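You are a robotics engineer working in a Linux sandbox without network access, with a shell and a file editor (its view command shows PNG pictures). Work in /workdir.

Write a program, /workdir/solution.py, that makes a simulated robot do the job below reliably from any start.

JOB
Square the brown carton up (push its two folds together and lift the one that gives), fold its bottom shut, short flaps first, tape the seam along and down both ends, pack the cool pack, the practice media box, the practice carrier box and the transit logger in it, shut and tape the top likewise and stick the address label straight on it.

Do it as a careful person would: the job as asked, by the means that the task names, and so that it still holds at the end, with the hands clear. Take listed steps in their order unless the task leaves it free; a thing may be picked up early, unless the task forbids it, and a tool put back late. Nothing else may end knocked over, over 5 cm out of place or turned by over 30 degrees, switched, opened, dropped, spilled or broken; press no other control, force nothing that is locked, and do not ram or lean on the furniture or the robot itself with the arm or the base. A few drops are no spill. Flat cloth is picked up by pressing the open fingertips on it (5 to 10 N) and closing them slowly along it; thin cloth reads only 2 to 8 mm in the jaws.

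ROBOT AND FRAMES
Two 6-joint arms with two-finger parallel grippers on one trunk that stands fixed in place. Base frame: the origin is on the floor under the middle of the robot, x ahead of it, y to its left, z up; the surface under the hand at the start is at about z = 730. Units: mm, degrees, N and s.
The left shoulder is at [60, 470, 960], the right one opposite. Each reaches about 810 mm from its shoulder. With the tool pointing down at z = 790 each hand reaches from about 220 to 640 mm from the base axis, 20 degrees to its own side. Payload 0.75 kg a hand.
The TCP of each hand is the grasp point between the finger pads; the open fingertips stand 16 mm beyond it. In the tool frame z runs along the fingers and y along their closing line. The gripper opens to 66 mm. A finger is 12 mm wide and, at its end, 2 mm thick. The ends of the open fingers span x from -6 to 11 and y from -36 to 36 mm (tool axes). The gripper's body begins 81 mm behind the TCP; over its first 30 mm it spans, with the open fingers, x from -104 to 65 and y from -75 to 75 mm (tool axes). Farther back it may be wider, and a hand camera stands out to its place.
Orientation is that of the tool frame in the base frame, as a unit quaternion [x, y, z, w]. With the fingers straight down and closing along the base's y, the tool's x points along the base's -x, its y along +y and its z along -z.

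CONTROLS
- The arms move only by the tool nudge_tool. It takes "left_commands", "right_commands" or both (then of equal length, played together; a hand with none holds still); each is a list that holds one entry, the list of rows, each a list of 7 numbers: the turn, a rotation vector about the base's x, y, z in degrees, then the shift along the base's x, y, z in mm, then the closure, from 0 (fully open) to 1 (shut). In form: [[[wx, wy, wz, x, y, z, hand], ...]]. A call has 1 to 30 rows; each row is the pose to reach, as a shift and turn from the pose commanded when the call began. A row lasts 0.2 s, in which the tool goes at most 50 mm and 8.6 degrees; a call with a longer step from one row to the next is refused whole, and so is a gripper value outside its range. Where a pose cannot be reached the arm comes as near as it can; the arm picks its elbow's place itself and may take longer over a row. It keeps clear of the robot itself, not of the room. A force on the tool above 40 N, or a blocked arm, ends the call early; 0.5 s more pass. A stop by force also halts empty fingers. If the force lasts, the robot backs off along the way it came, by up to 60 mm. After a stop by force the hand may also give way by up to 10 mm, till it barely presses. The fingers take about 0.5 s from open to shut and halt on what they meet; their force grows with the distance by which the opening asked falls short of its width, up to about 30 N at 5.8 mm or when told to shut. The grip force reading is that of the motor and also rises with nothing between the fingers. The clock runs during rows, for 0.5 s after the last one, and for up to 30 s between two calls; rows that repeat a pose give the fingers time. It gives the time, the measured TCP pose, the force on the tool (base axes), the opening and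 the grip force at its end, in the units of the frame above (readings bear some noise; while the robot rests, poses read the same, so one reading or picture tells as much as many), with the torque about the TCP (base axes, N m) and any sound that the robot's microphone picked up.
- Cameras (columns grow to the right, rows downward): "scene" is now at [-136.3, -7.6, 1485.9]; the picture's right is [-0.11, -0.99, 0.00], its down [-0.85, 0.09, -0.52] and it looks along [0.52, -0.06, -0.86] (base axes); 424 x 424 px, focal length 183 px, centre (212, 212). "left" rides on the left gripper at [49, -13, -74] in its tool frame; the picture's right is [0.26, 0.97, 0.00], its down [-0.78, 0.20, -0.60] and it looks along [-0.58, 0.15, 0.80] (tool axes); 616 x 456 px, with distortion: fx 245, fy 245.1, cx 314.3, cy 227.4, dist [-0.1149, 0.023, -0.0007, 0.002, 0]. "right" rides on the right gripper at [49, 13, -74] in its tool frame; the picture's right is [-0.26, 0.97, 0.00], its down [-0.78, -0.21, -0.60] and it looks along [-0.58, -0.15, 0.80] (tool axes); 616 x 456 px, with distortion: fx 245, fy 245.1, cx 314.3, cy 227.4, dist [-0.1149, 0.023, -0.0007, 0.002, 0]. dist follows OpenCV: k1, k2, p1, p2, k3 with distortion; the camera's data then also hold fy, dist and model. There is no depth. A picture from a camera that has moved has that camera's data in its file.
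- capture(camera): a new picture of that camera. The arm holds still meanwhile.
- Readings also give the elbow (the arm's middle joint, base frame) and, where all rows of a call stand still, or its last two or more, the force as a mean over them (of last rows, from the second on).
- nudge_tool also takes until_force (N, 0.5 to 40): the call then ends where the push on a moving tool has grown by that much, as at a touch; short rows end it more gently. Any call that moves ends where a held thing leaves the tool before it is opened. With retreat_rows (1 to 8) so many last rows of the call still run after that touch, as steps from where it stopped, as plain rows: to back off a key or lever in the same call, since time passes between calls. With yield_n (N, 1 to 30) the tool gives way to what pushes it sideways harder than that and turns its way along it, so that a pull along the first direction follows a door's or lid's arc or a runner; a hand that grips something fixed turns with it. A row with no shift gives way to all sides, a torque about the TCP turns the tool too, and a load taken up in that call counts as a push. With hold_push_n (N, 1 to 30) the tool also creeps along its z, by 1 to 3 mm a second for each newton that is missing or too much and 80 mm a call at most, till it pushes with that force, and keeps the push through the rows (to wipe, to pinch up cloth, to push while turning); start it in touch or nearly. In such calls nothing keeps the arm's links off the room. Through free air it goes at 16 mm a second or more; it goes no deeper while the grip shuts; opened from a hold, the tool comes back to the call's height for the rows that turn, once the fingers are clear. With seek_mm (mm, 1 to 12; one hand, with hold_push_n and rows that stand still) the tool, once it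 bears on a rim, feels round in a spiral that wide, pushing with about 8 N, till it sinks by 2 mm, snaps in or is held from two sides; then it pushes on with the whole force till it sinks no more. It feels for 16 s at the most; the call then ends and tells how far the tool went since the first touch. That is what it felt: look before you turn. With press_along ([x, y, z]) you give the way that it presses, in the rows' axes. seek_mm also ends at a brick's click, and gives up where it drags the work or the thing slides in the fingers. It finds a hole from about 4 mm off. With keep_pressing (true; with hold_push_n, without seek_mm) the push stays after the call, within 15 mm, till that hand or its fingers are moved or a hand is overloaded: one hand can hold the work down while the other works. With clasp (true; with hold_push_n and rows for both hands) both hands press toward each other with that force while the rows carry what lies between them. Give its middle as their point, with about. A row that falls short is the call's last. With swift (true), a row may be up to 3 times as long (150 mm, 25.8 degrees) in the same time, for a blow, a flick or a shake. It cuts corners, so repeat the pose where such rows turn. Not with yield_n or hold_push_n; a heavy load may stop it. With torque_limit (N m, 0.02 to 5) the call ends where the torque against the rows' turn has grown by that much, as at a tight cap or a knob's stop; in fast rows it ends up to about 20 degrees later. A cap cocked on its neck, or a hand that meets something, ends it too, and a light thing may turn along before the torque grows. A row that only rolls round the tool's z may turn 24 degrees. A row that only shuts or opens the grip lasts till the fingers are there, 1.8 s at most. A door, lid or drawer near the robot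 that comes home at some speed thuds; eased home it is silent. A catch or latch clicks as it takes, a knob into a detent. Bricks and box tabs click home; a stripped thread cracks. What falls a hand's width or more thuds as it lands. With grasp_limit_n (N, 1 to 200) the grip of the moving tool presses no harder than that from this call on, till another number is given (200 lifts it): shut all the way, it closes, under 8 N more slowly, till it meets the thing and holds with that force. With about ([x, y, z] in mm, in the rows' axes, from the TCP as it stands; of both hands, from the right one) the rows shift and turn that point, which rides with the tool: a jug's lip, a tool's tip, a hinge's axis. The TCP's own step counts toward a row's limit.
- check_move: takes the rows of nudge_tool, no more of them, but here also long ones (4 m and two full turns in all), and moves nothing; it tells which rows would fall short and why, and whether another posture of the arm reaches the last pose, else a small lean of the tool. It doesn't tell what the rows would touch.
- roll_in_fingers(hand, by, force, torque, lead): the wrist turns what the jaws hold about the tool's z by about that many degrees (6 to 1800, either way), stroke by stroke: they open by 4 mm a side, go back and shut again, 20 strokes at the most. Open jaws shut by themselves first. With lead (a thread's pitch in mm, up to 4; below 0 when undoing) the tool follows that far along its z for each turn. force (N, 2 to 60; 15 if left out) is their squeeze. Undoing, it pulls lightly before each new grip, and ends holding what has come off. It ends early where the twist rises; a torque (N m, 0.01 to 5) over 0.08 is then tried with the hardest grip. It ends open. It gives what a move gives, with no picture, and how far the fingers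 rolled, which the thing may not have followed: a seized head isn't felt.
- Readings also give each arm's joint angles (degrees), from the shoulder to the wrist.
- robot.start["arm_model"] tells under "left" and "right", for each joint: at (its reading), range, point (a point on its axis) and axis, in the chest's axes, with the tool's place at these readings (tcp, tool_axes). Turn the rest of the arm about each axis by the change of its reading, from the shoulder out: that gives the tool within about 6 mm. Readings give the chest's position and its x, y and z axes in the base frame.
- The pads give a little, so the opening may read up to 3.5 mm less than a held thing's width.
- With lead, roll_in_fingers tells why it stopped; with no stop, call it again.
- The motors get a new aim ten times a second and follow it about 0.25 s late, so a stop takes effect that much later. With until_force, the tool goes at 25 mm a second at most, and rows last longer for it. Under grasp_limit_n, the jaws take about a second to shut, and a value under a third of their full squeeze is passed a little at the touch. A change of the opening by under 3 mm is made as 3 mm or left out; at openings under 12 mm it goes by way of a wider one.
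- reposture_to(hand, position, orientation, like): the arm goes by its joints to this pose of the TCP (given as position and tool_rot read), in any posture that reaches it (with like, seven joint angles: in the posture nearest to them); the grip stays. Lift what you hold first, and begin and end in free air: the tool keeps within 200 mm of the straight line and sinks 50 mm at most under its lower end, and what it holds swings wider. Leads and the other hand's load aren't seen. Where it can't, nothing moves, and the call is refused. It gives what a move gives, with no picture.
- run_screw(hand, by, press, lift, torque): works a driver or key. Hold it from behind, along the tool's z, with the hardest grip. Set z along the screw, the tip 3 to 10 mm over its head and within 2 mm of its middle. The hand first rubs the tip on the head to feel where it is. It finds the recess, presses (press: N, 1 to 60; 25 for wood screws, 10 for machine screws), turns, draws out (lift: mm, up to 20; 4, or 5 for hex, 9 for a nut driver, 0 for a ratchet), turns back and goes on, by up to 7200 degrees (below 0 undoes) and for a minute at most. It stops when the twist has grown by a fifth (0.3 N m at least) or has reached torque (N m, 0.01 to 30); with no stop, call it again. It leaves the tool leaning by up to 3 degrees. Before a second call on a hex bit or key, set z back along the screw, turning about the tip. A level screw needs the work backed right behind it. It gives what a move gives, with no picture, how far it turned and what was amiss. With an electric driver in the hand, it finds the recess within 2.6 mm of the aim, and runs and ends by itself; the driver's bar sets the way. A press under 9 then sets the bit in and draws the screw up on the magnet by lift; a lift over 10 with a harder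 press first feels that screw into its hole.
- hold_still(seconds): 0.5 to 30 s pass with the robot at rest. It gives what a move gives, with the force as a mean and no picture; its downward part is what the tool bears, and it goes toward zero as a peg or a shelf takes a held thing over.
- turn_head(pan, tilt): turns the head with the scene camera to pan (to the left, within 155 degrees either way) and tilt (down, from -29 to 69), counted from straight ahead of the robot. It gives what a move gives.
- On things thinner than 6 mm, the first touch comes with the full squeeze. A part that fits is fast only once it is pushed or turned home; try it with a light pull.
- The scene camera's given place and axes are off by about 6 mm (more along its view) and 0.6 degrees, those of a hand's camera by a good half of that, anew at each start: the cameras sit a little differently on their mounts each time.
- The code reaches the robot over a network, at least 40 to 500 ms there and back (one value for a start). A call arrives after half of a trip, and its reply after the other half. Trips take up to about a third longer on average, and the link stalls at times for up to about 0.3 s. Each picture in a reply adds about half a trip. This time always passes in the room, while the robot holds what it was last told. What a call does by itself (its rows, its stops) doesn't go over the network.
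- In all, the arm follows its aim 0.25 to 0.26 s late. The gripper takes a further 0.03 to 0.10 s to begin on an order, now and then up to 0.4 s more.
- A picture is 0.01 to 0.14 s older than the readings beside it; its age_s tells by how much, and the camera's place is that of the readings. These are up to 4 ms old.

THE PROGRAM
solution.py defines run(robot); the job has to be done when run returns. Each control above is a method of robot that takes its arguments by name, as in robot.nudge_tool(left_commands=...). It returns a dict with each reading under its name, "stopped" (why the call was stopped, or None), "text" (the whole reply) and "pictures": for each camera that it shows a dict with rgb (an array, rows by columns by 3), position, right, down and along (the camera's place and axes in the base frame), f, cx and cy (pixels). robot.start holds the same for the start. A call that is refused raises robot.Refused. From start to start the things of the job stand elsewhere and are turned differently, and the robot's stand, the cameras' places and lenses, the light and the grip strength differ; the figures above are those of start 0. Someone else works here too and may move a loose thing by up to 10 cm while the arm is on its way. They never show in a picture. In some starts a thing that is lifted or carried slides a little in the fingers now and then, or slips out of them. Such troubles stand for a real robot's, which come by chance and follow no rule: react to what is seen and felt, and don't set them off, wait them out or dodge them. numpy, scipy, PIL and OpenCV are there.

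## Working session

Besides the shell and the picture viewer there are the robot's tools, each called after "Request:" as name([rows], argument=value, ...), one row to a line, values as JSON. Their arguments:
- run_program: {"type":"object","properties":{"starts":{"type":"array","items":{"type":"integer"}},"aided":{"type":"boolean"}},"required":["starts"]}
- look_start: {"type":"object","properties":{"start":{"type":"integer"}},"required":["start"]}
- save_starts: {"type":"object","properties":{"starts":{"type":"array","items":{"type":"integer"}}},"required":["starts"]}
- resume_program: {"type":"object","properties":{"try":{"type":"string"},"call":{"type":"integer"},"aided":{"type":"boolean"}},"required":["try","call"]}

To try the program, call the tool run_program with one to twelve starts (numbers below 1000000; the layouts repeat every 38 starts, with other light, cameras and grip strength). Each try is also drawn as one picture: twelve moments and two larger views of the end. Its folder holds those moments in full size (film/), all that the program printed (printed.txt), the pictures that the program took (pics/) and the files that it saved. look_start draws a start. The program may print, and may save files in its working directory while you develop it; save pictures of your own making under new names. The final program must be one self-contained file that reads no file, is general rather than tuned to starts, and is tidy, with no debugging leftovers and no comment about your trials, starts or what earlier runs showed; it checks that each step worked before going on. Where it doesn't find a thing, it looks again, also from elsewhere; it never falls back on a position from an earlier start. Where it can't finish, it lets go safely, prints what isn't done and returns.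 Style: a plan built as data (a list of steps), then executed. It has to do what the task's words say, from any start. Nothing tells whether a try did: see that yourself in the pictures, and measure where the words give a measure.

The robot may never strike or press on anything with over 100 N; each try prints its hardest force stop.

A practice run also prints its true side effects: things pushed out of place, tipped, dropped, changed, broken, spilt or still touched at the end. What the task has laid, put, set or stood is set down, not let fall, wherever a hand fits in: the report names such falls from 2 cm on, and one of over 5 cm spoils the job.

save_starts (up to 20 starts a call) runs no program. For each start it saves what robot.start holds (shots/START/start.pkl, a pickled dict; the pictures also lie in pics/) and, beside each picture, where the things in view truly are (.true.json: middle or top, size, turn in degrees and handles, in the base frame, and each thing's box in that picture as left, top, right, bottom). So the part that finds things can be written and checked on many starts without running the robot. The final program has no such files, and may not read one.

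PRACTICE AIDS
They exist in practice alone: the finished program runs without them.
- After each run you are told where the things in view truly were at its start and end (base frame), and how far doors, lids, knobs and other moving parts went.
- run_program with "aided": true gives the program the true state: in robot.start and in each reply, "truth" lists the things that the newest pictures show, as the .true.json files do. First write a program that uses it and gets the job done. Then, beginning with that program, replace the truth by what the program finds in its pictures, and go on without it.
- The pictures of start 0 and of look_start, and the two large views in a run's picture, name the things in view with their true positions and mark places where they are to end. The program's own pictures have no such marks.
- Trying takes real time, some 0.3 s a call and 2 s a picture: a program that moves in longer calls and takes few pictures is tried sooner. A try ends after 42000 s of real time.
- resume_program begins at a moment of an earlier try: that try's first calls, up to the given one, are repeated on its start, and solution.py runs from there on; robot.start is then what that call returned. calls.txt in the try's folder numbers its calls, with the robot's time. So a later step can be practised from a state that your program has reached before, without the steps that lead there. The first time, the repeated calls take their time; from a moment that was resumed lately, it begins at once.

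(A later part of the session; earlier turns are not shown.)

```bash
cd /workdir && wc -l src/*.py && cat src/a_base.py
```

```text
  277 src/a_base.py
  138 src/c_cal.py
  146 src/d_rig.py
  261 src/e_see.py
  246 src/f_job.py
  289 src/g_carton.py
  121 src/h_tape.py
    9 src/mk.py
   59 src/z_plan.py
 1546 total
"""Erect, fill, tape and label a carton with a two-armed robot. Units: mm, degrees, N."""
import itertools
from collections import namedtuple

import cv2
import numpy as np
from scipy.optimize import least_squares
from scipy.spatial.transform import Rotation


class Trouble(Exception):
    """A step did not turn out as it should."""


# ---------------------------------------------------------------- geometry

X, Y, Z = np.eye(3)
ZERO = np.zeros(3)
TABLE = 730.0
FINGER = 16.0
OPEN, SHUT = 0.0, 1.0


def vec(*values):
    return np.array(values, float)


def norm(v):
    return float(np.linalg.norm(v))


def unit(v):
    return np.asarray(v, float) / max(norm(v), 1e-9)


def cos_sin(angle):
    return np.cos(np.radians(angle)), np.sin(np.radians(angle))


def bearing(y, x):
    return np.degrees(np.arctan2(y, x))


def rot_x(angle):
    c, s = cos_sin(angle)
    return np.array([[1, 0, 0], [0, c, -s], [0, s, c]])


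def rot_y(angle):
    c, s = cos_sin(angle)
    return np.array([[c, 0, s], [0, 1, 0], [-s, 0, c]])


def rot_z(angle):
    c, s = cos_sin(angle)
    return np.array([[c, -s, 0], [s, c, 0], [0, 0, 1]])


def rotation(turn):
    return cv2.Rodrigues(np.radians(np.asarray(turn, float)))[0]


def turn_of(R):
    return np.degrees(Rotation.from_matrix(R).as_rotvec())


def frame(z, x):
    """Axes with the given z and an x as near as can be to the given one."""
    z = unit(z)
    y = unit(np.cross(z, x))
    return np.column_stack([np.cross(y, z), y, z])


def corners(low, high):
    return np.array(list(itertools.product(*zip(low, high))), float)


def skin(low, high, pitch=18):
    """Points spread over the surface of an axis-aligned block."""
    axes = [np.linspace(a, b, int(abs(b - a) / pitch) + 2) for a, b in zip(low, high)]
    points = np.array(list(itertools.product(*axes)))
    return points[(np.isclose(points, low) | np.isclose(points, high)).any(1)]


class Place(namedtuple("Place", "x y yaw z", defaults=(0.0,))):
    """A level frame, z above the table."""

    @property
    def R(self):
        return rot_z(self.yaw)

    def world(self, points):
        return np.asarray(points, float) @ self.R.T + (self.x, self.y, TABLE + self.z)

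    def local(self, points):
        return (points - self.world(ZERO)) @ self.R

    def tip(self, point, R, force=ZERO, grip=OPEN, finger=0):
        """The pose with the fingertips (or one finger's, -1 or 1) at a point, all given in this frame."""
        return self.pose(point, R, vec(0, 34 * finger, FINGER), force, grip)

    def pose(self, point, R, lever=ZERO, force=ZERO, grip=None):
        """The pose that brings the lever's end, which rides with the tool, to a point and pushes there."""
        return Pose(self.world(point - R @ lever), self.R @ R, grip, self.R @ force, lever)

    def toward(self, other, share):
        return Place(*(a + (b - a) * share for a, b in zip(self, other)))

    def distance(self, other, radius=100.0):
        return np.hypot(self.x - other.x, self.y - other.y) + radius * np.radians(abs(self.yaw - other.yaw))


class Block(namedtuple("Block", "place low high")):
    """An obstacle, given by two corners in a frame on the table."""

    def gap(self, points):
        local = self.place.local(points)
        outside = np.maximum(vec(*self.low) - local, local - self.high)
        return (np.linalg.norm(np.maximum(outside, 0), axis=1) + np.minimum(outside.max(1), 0)).min()


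class Pose(namedtuple("Pose", "p R grip force lever", defaults=(None, ZERO, ZERO))):
    """A pose of the TCP, the closure, and the force that the tool is to exert at a point in tool axes."""

    @property
    def tip(self):
        return self.p + self.R[:, 2] * FINGER

    def shifted(self, shift):
        return Pose(self.p + shift, self.R, self.grip, ZERO, self.lever)

    def gripping(self, grip):
        return self._replace(grip=grip)


DOWN = frame(-Z, -X)


def sideways(arm, lean):
    """A hand that leans toward its own side, with its closing line along x."""
    return rot_x(-arm.side * lean) @ rot_z(90 * arm.side) @ DOWN


def closure(opening):
    return max(0.0, 1 - opening / 66)


# ---------------------------------------------------------------- one arm

UPPER_ARM, FOREARM, HAND, ELBOW_KINK = 305.9, 300.0, 199.7, 11.25
JOINT_RANGE = np.array([[-175, 175], [-104, 70], [ELBOW_KINK + 8, 178], [-175, 175], [-105, 126], [-175, 175]])
JOINT_STIFFNESS = vec(70, 170, 190, 65, 90, 30)  # N m per radian
JOINT_FRICTION = vec(0.15, 0.72, 0.42, 0.33, 0.33, 0.25)  # degrees by which a moving joint trails
JOINT_SAG = vec(0, 0.13, 0.11, 0.5, 0.5, 1.3)  # degrees per N m of the arm's own weight
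HAND_BODY = np.vstack([skin((-32, -75, -110), (32, 75, -81)), skin((-104, -22, -130), (-32, 22, -85)),
                       skin((32, -31, -100), (65, 31, -70)), skin((-35, -35, -235), (35, 35, -110), 40)])


def hand_points(grip):
    """Points on the hand's surface, in tool axes."""
    half = 33 * (1 - grip)
    sections = [(FINGER, -6, 11, 2.5), (-2, -12, 15, 8), (-20, -17, 20, 14), (-38, -23, 24, 19), (-58, -28, 28, 26)]
    fingers = [(x, side * (half + y), z) for z, back, front, thick in sections
               for x in (back, 2, front) for y in (0, thick) for side in (1, -1)]
    return np.vstack([fingers, HAND_BODY])


class Arm:
    """Kinematics, calibration and servo model of one arm. Its joint angles and poses are the true ones."""

    def __init__(self, name):
        self.name = name
        self.side = 1 if name == "left" else -1
        self.shoulder = self.given_shoulder = vec(60, 470 * self.side, 960)
        self.tilt = np.eye(3)
        self.encoder_error = np.zeros(6)
        self.slack = np.zeros(6)
        self.bias = np.zeros(6)
        self.load = (0.0, ZERO)
        self.carried = np.zeros((0, 3))
        self.q = self.now = self.gap = self.wrench = None  # as measured
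        self.goal = self.goal_q = None  # as wanted
        self.drive = self.aim = None  # as told to the motors, without and with the allowance for friction
        self.doubt = 1.0  # how far the aim is in doubt, from 0 to 1

    def chain(self, q):
        """The TCP's position and axes, and each joint's axis and a point on it."""
        s = -self.side
        waist = self.tilt @ rot_z(s * q[0])
        forearm = waist @ rot_y(q[1] + q[2])
        rolled = forearm @ rot_z(s * q[3])
        R = rolled @ rot_y(q[4]) @ rot_z(s * q[5])
        elbow = self.shoulder + (waist @ rot_y(q[1] + ELBOW_KINK))[:, 2] * UPPER_ARM
        wrist = elbow + forearm[:, 2] * FOREARM
        axes = np.array([s * Z, waist[:, 1], waist[:, 1], s * forearm[:, 2], rolled[:, 1], s * R[:, 2]])
        return wrist + R[:, 2] * HAND, R, axes, np.array([self.shoulder, self.shoulder, elbow, elbow, wrist, wrist])

    def pose(self, q, grip=None):
        return Pose(*self.chain(q)[:2], grip)

    def joints(self, pose, near=None):
        """Joint angles for a pose: the wrist bent its usual way, or whichever way lies nearer to near."""
        s = -self.side
        wrist = (pose.p - pose.R[:, 2] * HAND - self.shoulder) @ self.tilt
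        waist = bearing(wrist[1], wrist[0])
        cosine = (wrist @ wrist - UPPER_ARM ** 2 - FOREARM ** 2) / (2 * UPPER_ARM * FOREARM)
        elbow = np.degrees(np.arccos(np.clip(cosine, -1, 1)))
        c, n = cos_sin(elbow)
        lean = bearing(np.hypot(*wrist[:2]), wrist[2]) - bearing(FOREARM * n, UPPER_ARM + FOREARM * c)
        M = (self.tilt @ rot_z(waist) @ rot_y(lean + elbow)).T @ pose.R
        bend = np.degrees(np.arccos(np.clip(M[2, 2], -1, 1)))
        ways = [vec(s * waist, lean - ELBOW_KINK, elbow + ELBOW_KINK, s * bearing(w * M[1, 2], w * M[0, 2]),
                    w * bend, s * bearing(w * M[2, 1], -w * M[2, 0])) for w in (1, -1)]
        return ways[0] if near is None else min(ways, key=lambda q: abs(q - near).sum())

    def margin(self, q):
        """Degrees to the nearest joint limit."""
        read = q - self.encoder_error
        return min((read - JOINT_RANGE[:, 0]).min(), (JOINT_RANGE[:, 1] - read).min())

    def give(self, q, force=ZERO, lever=ZERO):
        """How far the motors' aims must lie beyond q to bear the arm and its load and to exert the force."""
        p, R, axes, pivots = self.chain(q)
        shoulder, elbow, wrist = pivots[::2]

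        def torque(point, push):
            return (np.cross(point - pivots, push) * axes).sum(1) / 1000

        masses = ((1, 0.79, shoulder + 0.74 * (elbow - shoulder)), (3, 0.73, elbow + 0.62 * (wrist - elbow)),
                  (5, 0.91, wrist + R @ vec(-16, 0, 93)))
        weight = sum(torque(point, Z * 9.81 * mass) * (np.arange(6) <= joint) for joint, mass, point in masses)
        effort = torque(p + R @ lever, force) + torque(p + R @ self.load[1], Z * self.load[0])
        return JOINT_SAG * weight + np.degrees(effort / JOINT_STIFFNESS)

    def mounted(self, p, R):
        """A pose as the robot gives it, moved along with the error of the arm's mount."""
        return Pose(self.shoulder + self.tilt @ (p - self.given_shoulder), self.tilt @ R)

    def read(self, reply):
        pose = self.mounted(reply[self.name + "_position"], Rotation.from_quat(reply[self.name + "_tool_rot"]).as_matrix())
        self.q = self.joints(pose, np.delete(vec(*reply[self.name + "_joint angles"]), 2)) + self.encoder_error
        self.gap = reply[self.name + "_finger_gap"]
        self.now = self.pose(self.q, closure(self.gap))
        self.wrench = vec(*reply[self.name + "_ft_force"], *reply[self.name + "_moment"])

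    def find_aim(self):
        """Work out the motors' present aims from the torque that they make."""
        p, _, axes, pivots = self.chain(self.q - self.encoder_error)
        torque = ((np.cross(p - pivots, self.wrench[:3]) / 1000 + self.wrench[3:]) * axes).sum(1)
        unloaded = self.give(self.q, -Z * self.load[0], self.load[1])
        self.aim = self.q - self.encoder_error + unloaded - np.degrees(torque / JOINT_STIFFNESS)
        self.doubt = 0.9

    def refine_aim(self):
        """After a long move through free air, what the arm has missed tells where its aim truly is."""
        self.aim = self.aim + self.doubt * np.clip(self.q - self.goal_q - self.bias, -2, 2)
        self.doubt = max(self.doubt / (1 + self.doubt), 0.1)

    def start_afresh(self, grip):
        self.goal, self.goal_q = self.now.gripping(grip), self.q
        self.drive = self.q - self.encoder_error + self.give(self.q)

    def command(self, q, pose):
        """The motors' aims and the closure that bring the arm to q and have it do what the pose says."""
        drive = q - self.encoder_error + self.give(q, pose.force, pose.lever)
        self.slack = np.clip(self.slack + (drive - self.drive) / 0.15, -1, 1)
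        self.drive, self.goal, self.goal_q = drive, pose, q
        return np.clip(drive + self.slack * JOINT_FRICTION + self.bias, *JOINT_RANGE.T), pose.grip

    def miss(self):
        """How far the fingertips and the carried thing are from where they should be."""
        points = np.vstack([corners((0, -35, FINGER), (0, 35, FINGER)), self.carried])
        return np.linalg.norm(points @ (self.now.R - self.goal.R).T + self.now.p - self.goal.p, axis=1).max()

    def surface(self, pose):
        """Points on the hand and on what it carries."""
        return np.vstack([hand_points(pose.grip or OPEN), self.carried]) @ pose.R.T + pose.p
```

```bash
cd /workdir && cat src/d_rig.py src/f_job.py
```

```text
# ---------------------------------------------------------------- the robot

ROOM = Place(0, 0, 0)
TABLE_TOP = Block(ROOM, (0, -999, -99), (999, 999, 0))
STAND_PLATE = Block(ROOM, (-999, -595, 30), (180, 595, 103))


class Rig:
    """Moves the arms and takes pictures. A station is a dict that gives a Pose for each arm that is to move."""

    def __init__(self, robot):
        self.robot = robot
        self.left, self.right = self.arms = Arm("left"), Arm("right")
        self.cameras = {arm: Camera(arm.name, arm) for arm in self.arms}
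        self.cameras["scene"] = Camera("scene")
        self.heard = ""
        self.reply = None
        self.read(robot.start)
        for arm in self.arms:
            arm.find_aim()
            arm.start_afresh(OPEN)

    def read(self, reply):
        self.reply = reply
        self.heard += "".join(f" {value}" for key, value in reply.items() if "sound" in key or "heard" in key)
        for arm in self.arms:
            arm.read(reply)

    def look(self, *cameras):
        cameras = [self.cameras[key] for key in cameras]
        return [View(camera, self.robot.capture(camera=camera.name)["pictures"][camera.name]) for camera in cameras]

    def play(self, track, **options):
        """Send a track (for each row, each arm's aim and closure) to the robot."""
        while track:
            origin = {arm: arm.pose(arm.aim) for arm in track[0]}
            last, rows, sent = dict(origin), {arm: [] for arm in origin}, []
            while track and len(sent) < 30:
                poses = {arm: arm.pose(*order) for arm, order in track[0].items()}
                if any(norm(pose.p - last[arm].p) > 49 or norm(turn_of(pose.R @ last[arm].R.T)) > 8.4
                       for arm, pose in poses.items()):
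                    track.insert(0, {arm: ((arm.aim + aim) / 2, grip) for arm, (aim, grip) in track[0].items()})
                    continue
                for arm, pose in poses.items():
                    row = (*turn_of(pose.R @ origin[arm].R.T), *(pose.p - origin[arm].p), pose.grip)
                    rows[arm].append([float(value) for value in row])
                    arm.aim = track[0][arm][0]
                last = poses
                sent.append(track.pop(0))
            self.read(self.robot.nudge_tool(**{arm.name + "_commands": [rows[arm]] for arm in rows}, **options))
            stopped = self.reply["stopped"] or ""
            if stopped or "short by" in self.reply["text"]:
                for arm in self.arms:
                    arm.find_aim()
                if "left the tool" in stopped and not any(len(arm.carried) and arm.name in stopped for arm in self.arms):
                    done = np.argmin([sum(norm(aim - arm.aim) for arm, (aim, _) in row.items()) for row in sent])
                    track = sent[done:] + track
                    continue
                if stopped or track or max(norm(arm.pose(arm.aim).p - last[arm].p) for arm in rows) > 15:
                    for arm in self.arms:
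                        arm.start_afresh(arm.goal.grip)
                    raise Trouble(stopped.split(";")[0].split(" (the")[0] or "a pose was out of reach")

    def move(self, *stations, speed=30.0, turn=6.0, hold=0, **options):
        """Go through the stations on straight lines, at speed mm and turn degrees a row at the most."""
        arms = [arm for arm in self.arms if any(arm in station for station in stations)]
        track = []
        for station in stations:
            legs = {arm: (arm.goal, station.get(arm, arm.goal)) for arm in arms}
            turns = {arm: turn_of(b.R @ a.R.T) for arm, (a, b) in legs.items()}
            rows = max(max(norm(b.p - a.p + 1.2 * (b.force - a.force)) / speed, norm(turns[arm]) / turn)
                       for arm, (a, b) in legs.items())
            for share in np.linspace(0, 1, int(rows + 0.999) + 1 + (rows < 0.001))[1:]:
                track.append({})
                for arm, (a, b) in legs.items():
                    pose = Pose(a.p + (b.p - a.p) * share, rotation(turns[arm] * share) @ a.R,
                                a.grip if b.grip is None else b.grip, a.force + (b.force - a.force) * share,
                                b.lever if b.force.any() else a.lever)
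                    track[-1][arm] = arm.command(arm.joints(pose, arm.goal_q), pose)
        self.play(track + track[-1:] * hold, **options)

    def settle(self, *arms, within=2.0, tries=3):
        """Take up what the soft joints have left of the last move. For hands in free air only."""
        for _ in range(tries):
            row = {}
            for arm in arms:
                if arm.miss() > within:
                    miss = np.clip(arm.goal_q - arm.q, -2, 2)
                    miss *= abs(miss) > 0.07
                    arm.bias = np.clip(arm.bias + miss, -2, 2)
                    arm.slack = np.where(miss * arm.slack < 0, 0.6 * np.sign(miss), arm.slack)
                    row[arm] = arm.command(arm.goal_q, arm.goal)
            if not row:
                return
            self.play([row])

    def route(self, arm, end, obstacles):
        """A way through joint space to end that keeps the hand off the obstacles and off the other hand."""
        other = self.arms[arm is self.left]
        other_hand = other.surface(other.goal)[::5]

        def clearance(q):
            points = arm.surface(arm.pose(q))
            between = np.linalg.norm(points[::5, None] - other_hand, axis=2).min() - 45
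            return min(30, between, STAND_PLATE.gap(points) - 25, *(block.gap(points) for block in [TABLE_TOP, *obstacles]))

        def raised(q, by):
            return q - vec(0, by, 0, 0, 0, 0)

        def worst(way):
            return min(clearance(q) for a, b in zip(way, way[1:]) for q in np.linspace(a, b, int(abs(a - b).max() / 7) + 3))

        start = arm.goal_q
        enough = min(clearance(start), clearance(end)) - 3
        rated = []
        for first, last in ((0, 0), (0, 12), (12, 0), (12, 12), (0, 25), (25, 0), (25, 25), (40, 40)):
            way = [start, raised(start, first), raised(end, last), end]
            rated.append((worst(way), way))
            if rated[-1][0] >= enough:
                break
        return max(rated, key=lambda entry: entry[0])[1]

    def travel(self, station, obstacles, speed=42.0, turn=7.5):
        """Go to a station through joint space, round the obstacles."""
        ways = {}
        for arm, pose in station.items():
            way = self.route(arm, arm.joints(pose), obstacles)
            way = np.vstack([np.linspace(a, b, 25) for a, b in zip(way, way[1:])])
            poses = [arm.pose(q) for q in way]
            steps = [max(norm(a.p - b.p) / speed, norm(turn_of(a.R @ b.R.T)) / turn, abs(change).max() / 10, 1e-6)
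                     for a, b, change in zip(poses, poses[1:], np.diff(way, axis=0))]
            ways[arm] = way, np.cumsum([0, *steps])
            arm.bias = arm.bias * 0.5
        rows = int(max(marks[-1] for _, marks in ways.values())) + 2
        pace = np.cumsum([min(1, 0.35 * min(row + 1, rows + 1 - row)) for row in range(rows + 1)])
        track = [{} for _ in pace]
        for arm, (way, marks) in ways.items():
            grip = arm.goal.grip if station[arm].grip is None else station[arm].grip
            for row, share in zip(track, pace / pace[-1]):
                q = vec(*(np.interp(share * marks[-1], marks, joint) for joint in way.T))
                row[arm] = arm.command(q, arm.pose(q, grip))
        self.play(track)
        for arm in station:
            arm.refine_aim()


# ---------------------------------------------------------------- what is known, and keeping it up to date

LEAFLET_ZONE = Block(ROOM, (665, -420, 0), (999, 330, 275))
CALIBRATION_POSTURES = (((55, 10, 60, 5, 80, 45), (50, -10, 60, -20, 85, 95)),
                        ((50, -10, 125, -40, 45, -20), (60, -5, 140, -95, 70, 45)),
                        ((35, 5, 70, 0, 65, -10), (55, 0, 130, -65, 60, 60)),
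                        ((15, -20, 125, 45, 35, -10), (40, 15, 70, -20, 45, 55)),
                        ((-10, -20, 110, 70, 80, 15), (10, -15, 80, 0, 70, 25)),
                        ((-5, 5, 60, 55, 105, 20), (10, -25, 120, 55, 70, 20)))
LOOKOUTS = {"left": (((330, 380, 1080), (430, 280, 740)), ((400, 290, 1100), (470, 110, 740)), ((380, 520, 1060), (400, 450, 740))),
            "right": (((330, -470, 1080), (420, -440, 760)), ((400, -380, 1100), (450, -260, 740)), ((360, -620, 1060), (380, -580, 780)))}


class Job:
    """The robot, and where the things are."""

    def __init__(self, robot):
        self.rig = Rig(robot)
        self.places = {}
        self.box = None
        self.held = {}  # for each arm that holds something, how to put it down again
        self.moved_aside = set()
        self.attempt = 0
        self.flat_spot = self.folding_spot = self.table_edge = None

    def obstacles(self, but=None):
        blocks = [block for thing, place in self.places.items() if thing is not but for block in thing.blocks(place)]
        return [LEAFLET_ZONE, *blocks] + ([self.box.block()] if self.box else [])

    def travel(self, station, **pace):
        self.rig.travel(station, self.obstacles(), **pace)

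    def park(self, *arms, lookout=0):
        self.travel({arm: camera_at(arm, *np.array(LOOKOUTS[arm.name][lookout]), Y * arm.side) for arm in arms})

    def find(self, thing, *arms, retreat=()):
        """Look for a thing from where the hands are and, if need be, from elsewhere."""
        for lookout in (None, 1, 2, 0):
            if lookout == 1:
                self.rig.move(*retreat, speed=20)
            if lookout is not None:
                self.park(*arms, lookout=lookout)
            place = locate(thing, self.rig.look("scene", *arms), self.places.get(thing))
            if place:
                turns = round((place.yaw - self.places.get(thing, place).yaw) / 180)
                self.places[thing] = place._replace(yaw=place.yaw - 180 * turns)
                return self.places[thing]
        raise Trouble(f"the {thing.name} is not to be seen")

    def see_box(self, **steps):
        box, agreement = self.box.fitted(self.rig.look("scene", *self.rig.arms), **steps)
        if agreement < 0.85:
            raise Trouble("the carton does not stand as it should")
        self.box = box
        return box

    def approach(self, thing, *stations, within=2.0, **steps):
        """Go up to a thing (None is the opened carton) by way of stations, each a function of the thing's place.

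        The thing is looked at from each station. If it has been moved, the hands go back and begin anew.
        """
        for _ in range(5):
            trail = []
            for station in stations:
                before = self.places[thing] if thing else self.box
                poses = station(before)
                if trail:
                    self.rig.move(poses, speed=20 if len(trail) == 1 else 10)
                else:
                    self.travel(poses)
                now = self.find(thing, *poses, retreat=trail[::-1]) if thing else self.see_box(**steps)
                there = all(norm(arm.goal.p - pose.p) < 20 for arm, pose in poses.items())
                if not there or Place(*now[:3]).distance(Place(*before[:3])) > (12 if trail else 25):
                    break
                if trail:
                    if any(arm.miss() > 12 for arm in poses):
                        raise Trouble("something is in the hands' way")
                    self.rig.settle(*poses, within=within, tries=2)
                trail.append(poses)
            else:
                return now
            if there:
                self.rig.move(*trail[::-1], speed=20)
        raise Trouble("things keep moving")


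def survey(job):
    rig = job.rig
    views = rig.look(*rig.arms)
    for postures in CALIBRATION_POSTURES:
        rig.travel({arm: arm.pose(vec(*q), OPEN) for arm, q in zip(rig.arms, postures)}, [])
        views += rig.look(*rig.arms)
    half_view = bearing(200, rig.robot.start["pictures"]["scene"]["f"])
    rig.read(rig.robot.turn_head(pan=-5, tilt=float(71 - half_view)))  # the lens resolves best near its edge
    job.park(*rig.arms)
    views += rig.look("scene", *rig.arms)
    if calibrate(list(rig.cameras.values()), views) > 0.6:
        raise Trouble("the cameras do not agree")
    for arm in rig.arms:
        arm.read(rig.reply)
        arm.start_afresh(OPEN)
    for view in views[-3:]:
        view.camera.white = table_colour(view)
    for thing, arm in [(FLAT, rig.left), (GUN, rig.right), (LABEL, rig.right), *((item, rig.left) for item in ITEMS)]:
        job.places[thing] = locate(thing, [view for view in views[-3:] if view.camera.arm in (arm, None)]) or job.find(thing, arm)
    choose_spots(job)


def choose_spots(job):
    roll = job.places[GUN].world((124, 27, 0))
    job.flat_spot = Place(390, max(roll[1] + 363, -45), 0)
    job.folding_spot = Place(365, max(job.flat_spot.y - 25, -40), 3)
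    job.table_edge = max(job.places[item].y + item.width / 2 for item in ITEMS) + 35


# ---------------------------------------------------------------- handling the things to pack

Grasp = namedtuple("Grasp", "turn lean offset")  # about the vertical, about the closing line, and along the item


def hand_on(item, place, grasp, roll=0.0):
    R = rot_y(roll) @ rot_x(-grasp.lean) @ rot_z(-90) @ DOWN
    point = (0, grasp.offset, min(max(item.height, 22), 32))
    return place._replace(yaw=place.yaw + grasp.turn).pose(point, R, grip=closure(item.width + 14))


def easiest(job, item, choices):
    """Of pairs of place and grasp, the one that leaves the left hand most room: that room, the pair, the hand's pose."""
    arm, blocks, rated = job.rig.left, job.obstacles(but=item), []
    for (place, grasp), roll in itertools.product(choices, (0, 12, -12)):
        pose = hand_on(item, place, grasp, roll)
        points = hand_points(pose.grip) @ pose.R.T + pose.p
        reach = min(min(arm.margin(q), q[4] - 14) for q in (arm.joints(pose), arm.joints(pose.shifted(Z * 75)))) - 3
        room = min(8, reach, STAND_PLATE.gap(points) - 28, *(block.gap(points) + 3 for block in blocks))
        rated.append((room - 0.3 * abs(roll) - 0.05 * abs(grasp.lean) + 0.01 * reach, room, place, grasp, pose))
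    return max(rated, key=lambda entry: entry[0])[1:]


def pick(job, item, grasps):
    """Take an item off the table with the left hand. Gives the grasp used."""
    rig, arm = job.rig, job.rig.left
    chosen = []

    def above(place):
        _, _, grasp, pose = easiest(job, item, [(place, grasp) for grasp in grasps])
        chosen.append(grasp)
        return {arm: pose.shifted(Z * 75)}

    def lower(by):
        return lambda place: {arm: easiest(job, item, [(place, chosen[-1])])[3].shifted(Z * by)}

    place = job.approach(item, above, lower(32), lower(0))
    pose = arm.goal
    rig.move({arm: pose.gripping(SHUT)}, hold=4, grasp_limit_n=10)
    check_hold(arm, item)
    del job.places[item]
    job.held[arm] = item, place, pose
    arm.carried = (place.world(corners(*item.bulk[0])) - pose.p) @ pose.R
    arm.load = (1.0, ZERO)
    rig.move({arm: arm.goal.shifted(Z * 75)}, speed=15)
    check_hold(arm, item)
    return chosen[-1]


def check_hold(arm, item):
    if not -6 < arm.gap - item.width < 4:
        raise Trouble(f"the {item.name} is not squarely in the fingers")


def set_down(job, arm, pose):
    """Lower what the hand holds from just above the pose, let go and rise."""
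    rig = job.rig
    rig.move({arm: pose.shifted(Z * 14).gripping(SHUT)}, speed=14)
    rig.settle(arm, tries=2)
    rig.move({arm: pose.gripping(SHUT)}, speed=5)
    del job.held[arm]
    arm.carried, arm.load = np.zeros((0, 3)), (0.0, ZERO)
    rig.move({arm: pose}, hold=2, grasp_limit_n=200)
    rig.move({arm: pose.shifted(Z * 75)}, speed=18)


def footprint(item, place):
    return place.world(skin(*item.bulk[0], pitch=25))


def move_aside(job, item, keep_clear):
    """Put an item on a free and handy part of the table."""
    others = job.obstacles(but=item)

    def room(place):
        points = footprint(item, place)
        gaps = [min(block.gap(points) for block in others) - 18, min(block.gap(points) for block in keep_clear),
                job.table_edge - points[:, 1].max(), points[:, 0].min() - 270]
        return min(*gaps, 20) + 0.1 * min(gaps[0], 40) - 0.01 * abs(place.x - 420)

    spots = itertools.product(range(310, 571, 20), range(230, int(job.table_edge), 15), (0, 45, 90, 135))
    spots = sorted(itertools.starmap(Place, spots), key=room)[-4:]
    grasp = pick(job, item, [Grasp(turn, lean, 0) for turn in (90, -90) for lean in (0, 15, -15, 30, -30)])
    _, spot, _, pose = easiest(job, item, [(spot._replace(yaw=spot.yaw + turn), grasp) for spot in spots for turn in (0, 180)])
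    job.travel({job.rig.left: pose.shifted(Z * 65).gripping(SHUT)}, speed=30)
    check_hold(job.rig.left, item)
    set_down(job, job.rig.left, pose)
    job.places[item] = spot
    job.moved_aside.add(item)


def working_room(job):
    """Where the carton and the left hand need to be."""
    y = job.flat_spot.y
    return [Block(ROOM, (0, -300, -50), (540, max(y + 175, 200), 300)), Block(ROOM, (0, -300, 28), (500, y + 310, 300)),
            Block(ROOM, (305, -300, 16), (420, job.folding_spot.y + 275, 300))]


def clear_room(job):
    keep_clear = working_room(job) + [Block(place, (-135, -258, -50), (135, 120, 99)) for place in sliding_way(job)[1:]]
    for item in sorted(ITEMS, key=lambda item: -item.height):
        depth = -min(block.gap(footprint(item, job.places[item])) for block in keep_clear)
        if depth > (25 if item in job.moved_aside else 4):
            move_aside(job, item, keep_clear)


def pack(job, item, y, floor, lean, offset):
    """Put an item into the carton, y along it and floor above the table."""
    rig, arm = job.rig, job.rig.left
    grasps = [Grasp(turn, lean, offset) for turn in (90, -90)]
    if item not in job.places:
        job.find(item, arm)
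    if easiest(job, item, [(job.places[item], grasp) for grasp in grasps])[0] < 0:
        move_aside(job, item, working_room(job)[:1])
    pick(job, item, grasps)

    def inside(box, lift=0.0, tip=0.0):
        pose = hand_on(item, Place(*box.middle.world((0, y, 0))[:2], box.yaw, floor), Grasp(0, lean + tip, offset))
        return pose.shifted(Z * lift).gripping(SHUT) if lift else pose

    over = 222 - floor
    box = job.approach(None, lambda box: {arm: inside(box, over, 12)}, near=8, far=8)
    check_hold(arm, item)
    rig.move({arm: inside(box, over - 45, 4)}, speed=20)
    rig.settle(arm)
    rig.move({arm: inside(box, 60)}, speed=20)
    pose = inside(box)
    set_down(job, arm, pose)
    rig.move({arm: inside(box, over - 45, 4).gripping(pose.grip)}, {arm: inside(box, over, 12).gripping(pose.grip)})
```

```bash
cd /workdir && cat src/g_carton.py
```

```text
# ---------------------------------------------------------------- opening the flat carton

def sliding_way(job):
    """Places through which the flat carton gets to its spot without brushing the tape gun."""
    start = job.places[FLAT]
    gun = job.places[GUN].world(np.vstack([disc(124, 27, 5, 53)[0], skin((-62, 0, 5), (70, 11, 5))]))
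    way = [start]
    for share in np.linspace(0, 1, 7)[1:]:
        place = start.toward(job.flat_spot, share)
        while FLAT.blocks(place)[0].gap(gun) < 8:
            place = place._replace(y=place.y + 3)
        way.append(place)
    return way


def slide_flat(job):
    rig = job.rig

    def hands(place, start, z, press=0.0, drag=0.0):
        station = {}
        for arm, along in zip(rig.arms, (78, -130)):
            spot = (np.clip(0.5 * (390 - start.world((0, along, 0))[0]), -35, 50), along, z)
            x, y, _ = max((end.world(spot) - arm.shoulder for end in (start, job.flat_spot)), key=norm)
            R = rot_z(bearing(y, x) - start.yaw / 2) @ rot_y(-np.clip((np.hypot(x, y) - 535) / 3.5, 6, 28)) @ DOWN
            onward = unit(job.flat_spot.world(spot) - start.world(spot)) @ place.R
            station[arm] = place.tip(spot, R, onward * drag - Z * press)
        return station

    for _ in range(4):
        clear_room(job)
        start = job.approach(FLAT, lambda place: hands(place, place, 85))
        if start.distance(job.flat_spot) < 16:
            return
        way = sliding_way(job)
        rig.move(hands(start, start, 28), speed=20)
        rig.move(hands(start, start, 10, 4), speed=6)
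        rig.move(*(hands(place, start, 10, 4, 3) for place in way), speed=9, turn=2.5)
        rig.move(hands(way[-1], start, 85), speed=15)
        job.places[FLAT] = way[-1]
        job.find(FLAT, *rig.arms)
    raise Trouble("the flat carton does not follow the fingers")


def buckle(job):
    """Push the folds together and lift the right one. Gives the carton's place and where the folds' fingers stood."""
    rig, (left, right) = job.rig, job.rig.arms

    def hands(flat, left_tip, right_tip, left_force=ZERO, right_force=ZERO):
        return {left: flat.tip(left_tip, sideways(left, 22), left_force), right: flat.tip(right_tip, sideways(right, 0), right_force)}

    def tips():
        return [flat.local(arm.now.tip) * (0, 1, 1) for arm in rig.arms]

    flat = job.approach(FLAT, *(lambda flat, z=z: hands(flat, (0, 126, z), (0, -280, z)) for z in (85, 22)))
    if flat.distance(job.flat_spot) > 25:
        raise Trouble("the flat carton is off its spot")
    rig.move(hands(flat, (0, 126, 0), (0, -280, -3), (0, 0, -5)), speed=5)
    pin, heel = tips()
    if max(pin[2], heel[2]) > 7:
        raise Trouble("a finger came down on the carton")
    rig.move(hands(flat, pin, heel + Z, (0, 0, -8)), hands(flat, pin, (0, pin[1] - 390, heel[2]), (0, -2, -8), (0, 2, -1.5)), speed=5)
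    heel[1] = pin[1] - 388

    def squeeze(push, lift=0, press=0):
        return hands(flat, pin, heel + (0, lift ** 2 / 500, lift), (0, -0.7 * push, -12), (0, push, -press))

    rig.move(squeeze(8, press=5), speed=4)
    start, heel = tips()
    push = min(16 + 1.5 * job.attempt, 21)
    rig.move(squeeze(8, 18), squeeze(push, 18), speed=4, hold=3)
    rig.move(squeeze(push, 45), squeeze(14, 68), speed=3.5)
    end, lifted = tips()
    if (start - heel - end + lifted)[1] < 14:
        rig.move(squeeze(3, 4), hands(flat, pin + (0, 5, 15), heel + (0, -12, 15)), speed=8)
        raise Trouble("neither fold gave")
    return flat, pin, heel


def square_up(job):
    """Open the carton, and bend it as far past square as it goes, for it springs back."""
    rig, (left, right) = job.rig, job.rig.arms
    slide_flat(job)
    flat, pin, heel = buckle(job)

    def fold(angle):
        c, s = cos_sin(angle)
        return heel + (0, 150 * (1 - c), 150 * s - 0.1 * min(angle, 84))

    def one_finger(point, twist=90, force=ZERO):
        return {right: flat.tip(point, rot_z(twist - 90) @ rot_x(21) @ DOWN, force, finger=-1)}

    rig.move({left: flat.tip(pin, sideways(left, 28), (0, -1, -5)), right: flat.tip(fold(38), sideways(right, 0), (0, 2, 0))}, speed=8)
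    rig.move(*({right: flat.tip(fold(angle), sideways(right, 0), (0, 1, 0))} for angle in (45, 55, 65, 75, 84)), speed=12)
    rig.settle(right)
    del job.places[FLAT]
    job.box = Box(*flat.world((-20, pin[1] - 121, 0))[:2], flat.yaw, HALF_WIDTH, -90, 0, 0, 0, 0, 0, ON_FLAPS)
    corner = fold(84) - X * 34
    rig.move(*(one_finger(corner + Y * 12 * (1 - cos_sin(twist)[0]), twist) for twist in (0, 22, 45, 67, 90)), turn=5)
    rig.settle(right)
    rig.move(one_finger(corner + (0, 12, -8), force=(0, 0, -4)), speed=3)
    rig.move(*({left: flat.tip(pin + step, sideways(left, 28))} for step in ((0, 12, 8), (0, 70, 80), (0, 180, 200))), speed=20)
    shift = flat.local(right.now.tip - right.now.R[:, 1] * 34) - fold(85)
    rig.move(*(one_finger(fold(angle) + shift, force=(0, 1, -np.clip((138 - angle) / 6, 0, 5)))
               for angle in np.linspace(85, 138, 8)), speed=8)
    rig.move(*(one_finger(fold(angle) + shift + step) for angle, step in ((125, Z * 8), (95, (0, -15, 25)), (90, (0, -80, 40)))),
             speed=12)
    if abs(job.see_box(shear=6).shear) > 25:
        raise Trouble("the carton sprang back out of square")


# ---------------------------------------------------------------- carrying the carton between the hands

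def clasp(arm, middle, turn, tilt, gap=0.0, force=0.0, spot=ZERO, roll=0.0, spin=0.0, grip=OPEN):
    """Fingertips against an end wall of the carton, which is turned by turn about its middle."""
    R = turn @ rot_y(roll) @ sideways(arm, 90 - tilt) @ rot_z(spin)
    inward = -arm.side * turn[:, 1]
    edge = np.clip(29 * R[:, 0] @ inward, -5, 5)
    return middle.pose(turn @ spot - inward * (HALF_LENGTH + gap), R, vec(edge, 0, FINGER), inward * force, grip)


def raised(place, by):
    return place._replace(z=place.z + by)


def stand_up(job):
    """Turn the lying carton so that its bottom flaps point up."""
    rig, (left, right) = job.rig, job.rig.arms

    def hands(middle, angle, gap=0.0, force=7.0):
        shared = dict(middle=middle, turn=rot_y(angle), gap=gap, force=0 if gap else force, spot=Z * 26)
        return {left: clasp(left, tilt=16, roll=-45, **shared),
                right: clasp(right, tilt=16 * (1 - angle / 45), roll=45, spin=180, **shared)}

    start = job.approach(None, lambda box: hands(raised(box.middle, 80), 0, 60), lambda box: hands(box.middle, 0, 25), shear=4).middle
    end = job.folding_spot._replace(z=ON_FLAPS)
    rig.move(hands(start, 0), speed=6)
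    rig.move(hands(raised(start, 30), 0), speed=10)
    rig.move(*(hands(raised(end, 50), angle) for angle in range(0, 91, 15)), hands(raised(end, 12), 90), speed=14, turn=5)
    rig.move(hands(raised(end, -3), 90), speed=4)
    rig.move(hands(end, 90, 25), hands(raised(end, 120), 90, 90), speed=15)
    job.box = job.box._replace(**end._asdict(), pitch=0)
    job.see_box(shear=4)


def slide_box(job, spot, within):
    """Slide the standing carton to a spot."""
    rig = job.rig

    def hands(middle, gap=0.0):
        return {arm: clasp(arm, middle, rot_z(job.box.shear), tilt, gap, 0 if gap else 6, Z * 33, spin=180)
                for arm, tilt in zip(rig.arms, (16, 26))}

    for _ in range(3):
        if job.box.middle.distance(spot) < within:
            return
        start = job.approach(None, lambda box: hands(raised(box.middle, 70), 55), lambda box: hands(box.middle, 22)).middle
        end = spot._replace(z=start.z)
        rig.move(hands(start), speed=6)
        rig.move(hands(raised(start, 3)), hands(raised(end, 3)), speed=8, turn=2)
        rig.move(hands(end), speed=5)
        rig.move(hands(end, 25), hands(raised(end, 70), 55), speed=15)
        job.box = job.box._replace(**end._asdict())
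        job.see_box()
    if job.box.middle.distance(spot) > 2 * within:
        raise Trouble("the carton does not slide to its spot")


def turn_over(job):
    """Set the carton on its taped bottom: the left hand turns it, the shut right one is the pivot."""
    rig, (left, right) = job.rig, job.rig.arms

    def hands(middle, angle, gap=0.0):
        force, turn = 0 if gap else 7, rot_y(-angle) @ rot_z(job.box.shear)
        pivot = turn @ (0, -HALF_LENGTH, -19) + Y * HALF_LENGTH
        return {left: clasp(left, middle, turn, 14 * cos_sin(angle)[0], gap, force, Z * -19),
                right: clasp(right, middle, np.eye(3), 14, gap, force, pivot, spin=180, grip=SHUT)}

    start = job.approach(None, lambda box: hands(raised(box.middle, 100), 0, 70), lambda box: hands(box.middle, 0, 25)).middle
    end = job.folding_spot._replace(z=ON_BOTTOM)
    high = end._replace(z=180)
    rig.move(hands(start, 0), speed=6)
    rig.move(hands(raised(start, 40), 0), hands(high, 0), speed=10, turn=2)
    rig.move(*(hands(high, angle) for angle in range(15, 181, 15)), turn=5)
    rig.move(hands(raised(end, 15), 180), speed=10)
    rig.move(hands(raised(end, -2), 180), speed=4)
    rig.move(hands(raised(end, 4), 180, 25), hands(raised(end, 160), 180, 70), speed=15)
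    job.box = Box(*end, 0, -job.box.shear, 0, 0, 0, 0, ON_BOTTOM)
    job.see_box()


# ---------------------------------------------------------------- the flaps

def spread_flaps(job):
    """Bend the long flaps outward, to let the hand in."""
    rig = job.rig

    def hands(box, angle, back=0.0, up=0.0):
        c, s = cos_sin(angle)
        station = {}
        for arm in rig.arms:
            mirror = vec(-arm.side, 1, 1)
            outward = vec(c, 0, -s) * mirror
            point = vec(75 + 55 * s, 0, 55 * c + up) * mirror - outward * (back + 4)
            R = rot_y(arm.side * (12 - angle / 10)) @ sideways(arm, 40)
            station[arm] = box.rim.tip(point, R, ZERO if back else outward * 3, SHUT)
        return station

    box = job.approach(None, lambda box: hands(box, 0, 16, 70))
    rig.move(hands(box, 0, 16), speed=25)
    rig.settle(*rig.arms)
    rig.move(*(hands(box, angle) for angle in (0, 15, 30, 45)), speed=8)
    rig.move(hands(box, 5, 10), hands(box, 0, 12, 70), speed=15)
    job.park(*rig.arms)
    box = job.see_box(near=8, far=8)
    if max(box.near, box.far) > -5:
        raise Trouble("the long flaps do not stay apart")


def fold_short_flaps(job):
    rig = job.rig

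    def hands(box, angle, out=0.0, up=0.0):
        radius = np.interp(angle, (30, 60, 90, 120), (55, 52, 42, 36)) + up
        lean = np.interp(angle, (0, 30, 60, 90, 120), (78, 55, 30, 22, 18))
        c, s = cos_sin(angle)
        off = out + 3 + 5 * abs(cos_sin(angle + lean)[0])
        push = 0 if out else (40 + 1.5 * angle) / radius
        return {arm: box.rim.tip((0, arm.side * (110 - radius * s + off * c), radius * c + off * s - 3.75), sideways(arm, lean),
                                 -push * vec(0, arm.side * c, s)) for arm in rig.arms}

    box = job.approach(None, lambda box: hands(box, 0, 60, 20), lambda box: hands(box, 0, 22), shear=3, near=8, far=8)
    if box.middle.distance(job.folding_spot) > 50:
        raise Trouble("the carton is off its spot")
    rig.move(*(hands(box, angle) for angle in range(0, 91, 10)), speed=8, turn=4)
    rig.move(hands(box, 108), speed=4)
    folded = max(box.rim.local(arm.now.tip)[2] for arm in rig.arms) < 8
    rig.move(hands(box, 90), hands(box, 60), hands(box, 45, 20), hands(box, 40, 50, 80), speed=15)
    if not folded:
        raise Trouble("the short flaps do not go down")


def fold_long_flaps(job):
    """Both hands hold the short flaps down while the right one rolls the far flap over them; the left one does the rest."""
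    rig, (left, right) = job.rig, job.rig.arms

    def near_hand(box, point, lean=22, force=ZERO):
        return {left: box.rim.tip(point, rot_z(-14) @ sideways(left, lean), force)}

    def far_hand(box, point, roll=0, force=ZERO):
        return {right: box.rim.tip(point, rot_y(-min(1.1 * roll, 22)) @ sideways(right, 52) @ rot_z(-roll), force, finger=-1)}

    def astride(box, y, z):
        near, far = (55 * cos_sin(min(fold, 0))[1] for fold in (box.near, box.far))
        return {**near_hand(box, (near - 74, y, z + 5), 55), **far_hand(box, (34 - far, -y, z))}

    box = job.approach(None, lambda box: astride(box, 120, 110), near=8, far=8)
    rig.move(astride(box, 84, 50), speed=20)
    rig.move({**near_hand(box, (-74, 84, 26), 55), **far_hand(box, (25, -86, 22))}, speed=8)
    rig.settle(left, right, tries=2)
    rig.move({**near_hand(box, (-74, 84, -8), 55, (0, 0, -10)), **far_hand(box, (25, -86, -8), 0, (0, 0, -11))}, speed=8)
    rig.move(*(far_hand(box, (25, -86, -8), roll, (-roll / 30, 0, -11)) for roll in (20, 40, 57)), turn=4)
    rig.move(near_hand(box, (-70, 80, 62), 40), near_hand(box, (-66, 35, 60)), speed=15)
    rig.settle(left)
    rig.move(near_hand(box, (-26, 35, 58), force=(3, 0, 0)), near_hand(box, (2, 35, 45), force=(4, 0, -2)), speed=8)
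    job.box = box._replace(x=box.x + 8, near=38, far=48, left=88, right=95)
    shifted = job.see_box(near=12, far=8)
    lag = -shifted.rim.local(left.now.tip)[0]
    rig.move(near_hand(shifted, (lag, 35, 29), force=(2, 0, -4)), speed=6)
    rig.move(near_hand(shifted, (0, 35, 29), force=(0, 0, -4)), speed=6)
    rig.move(*(far_hand(box, (18, -86, -8), roll, (0, 0, -1)) for roll in (40, 18)), turn=4)
    rig.move(far_hand(box, (18, -92, 16), 18), speed=6)
    rig.move(far_hand(box, (14, -150, 50), 18), far_hand(box, (14, -200, 110), 18), speed=12)
    job.box = job.box._replace(near=55, far=55)
    box = job.see_box()
    rig.move(near_hand(box, (0, box.rim.local(left.now.tip)[1], 2), force=(0, 0, -9)), speed=6)
    flat = box.rim.local(left.now.tip)[2] < 12
    rig.move(near_hand(box, (0, 35, 65)), near_hand(box, (0, 120, 120)), speed=12)
    job.box = job.box._replace(near=47, far=47)
    if not flat:
        raise Trouble("the long flaps do not go down")


def fold_shut(job):
    slide_box(job, job.folding_spot, 30)
    fold_short_flaps(job)
    job.box = job.box._replace(left=50, right=50, shear=np.clip(job.box.shear, -2.4, 2.4))
    fold_long_flaps(job)
```

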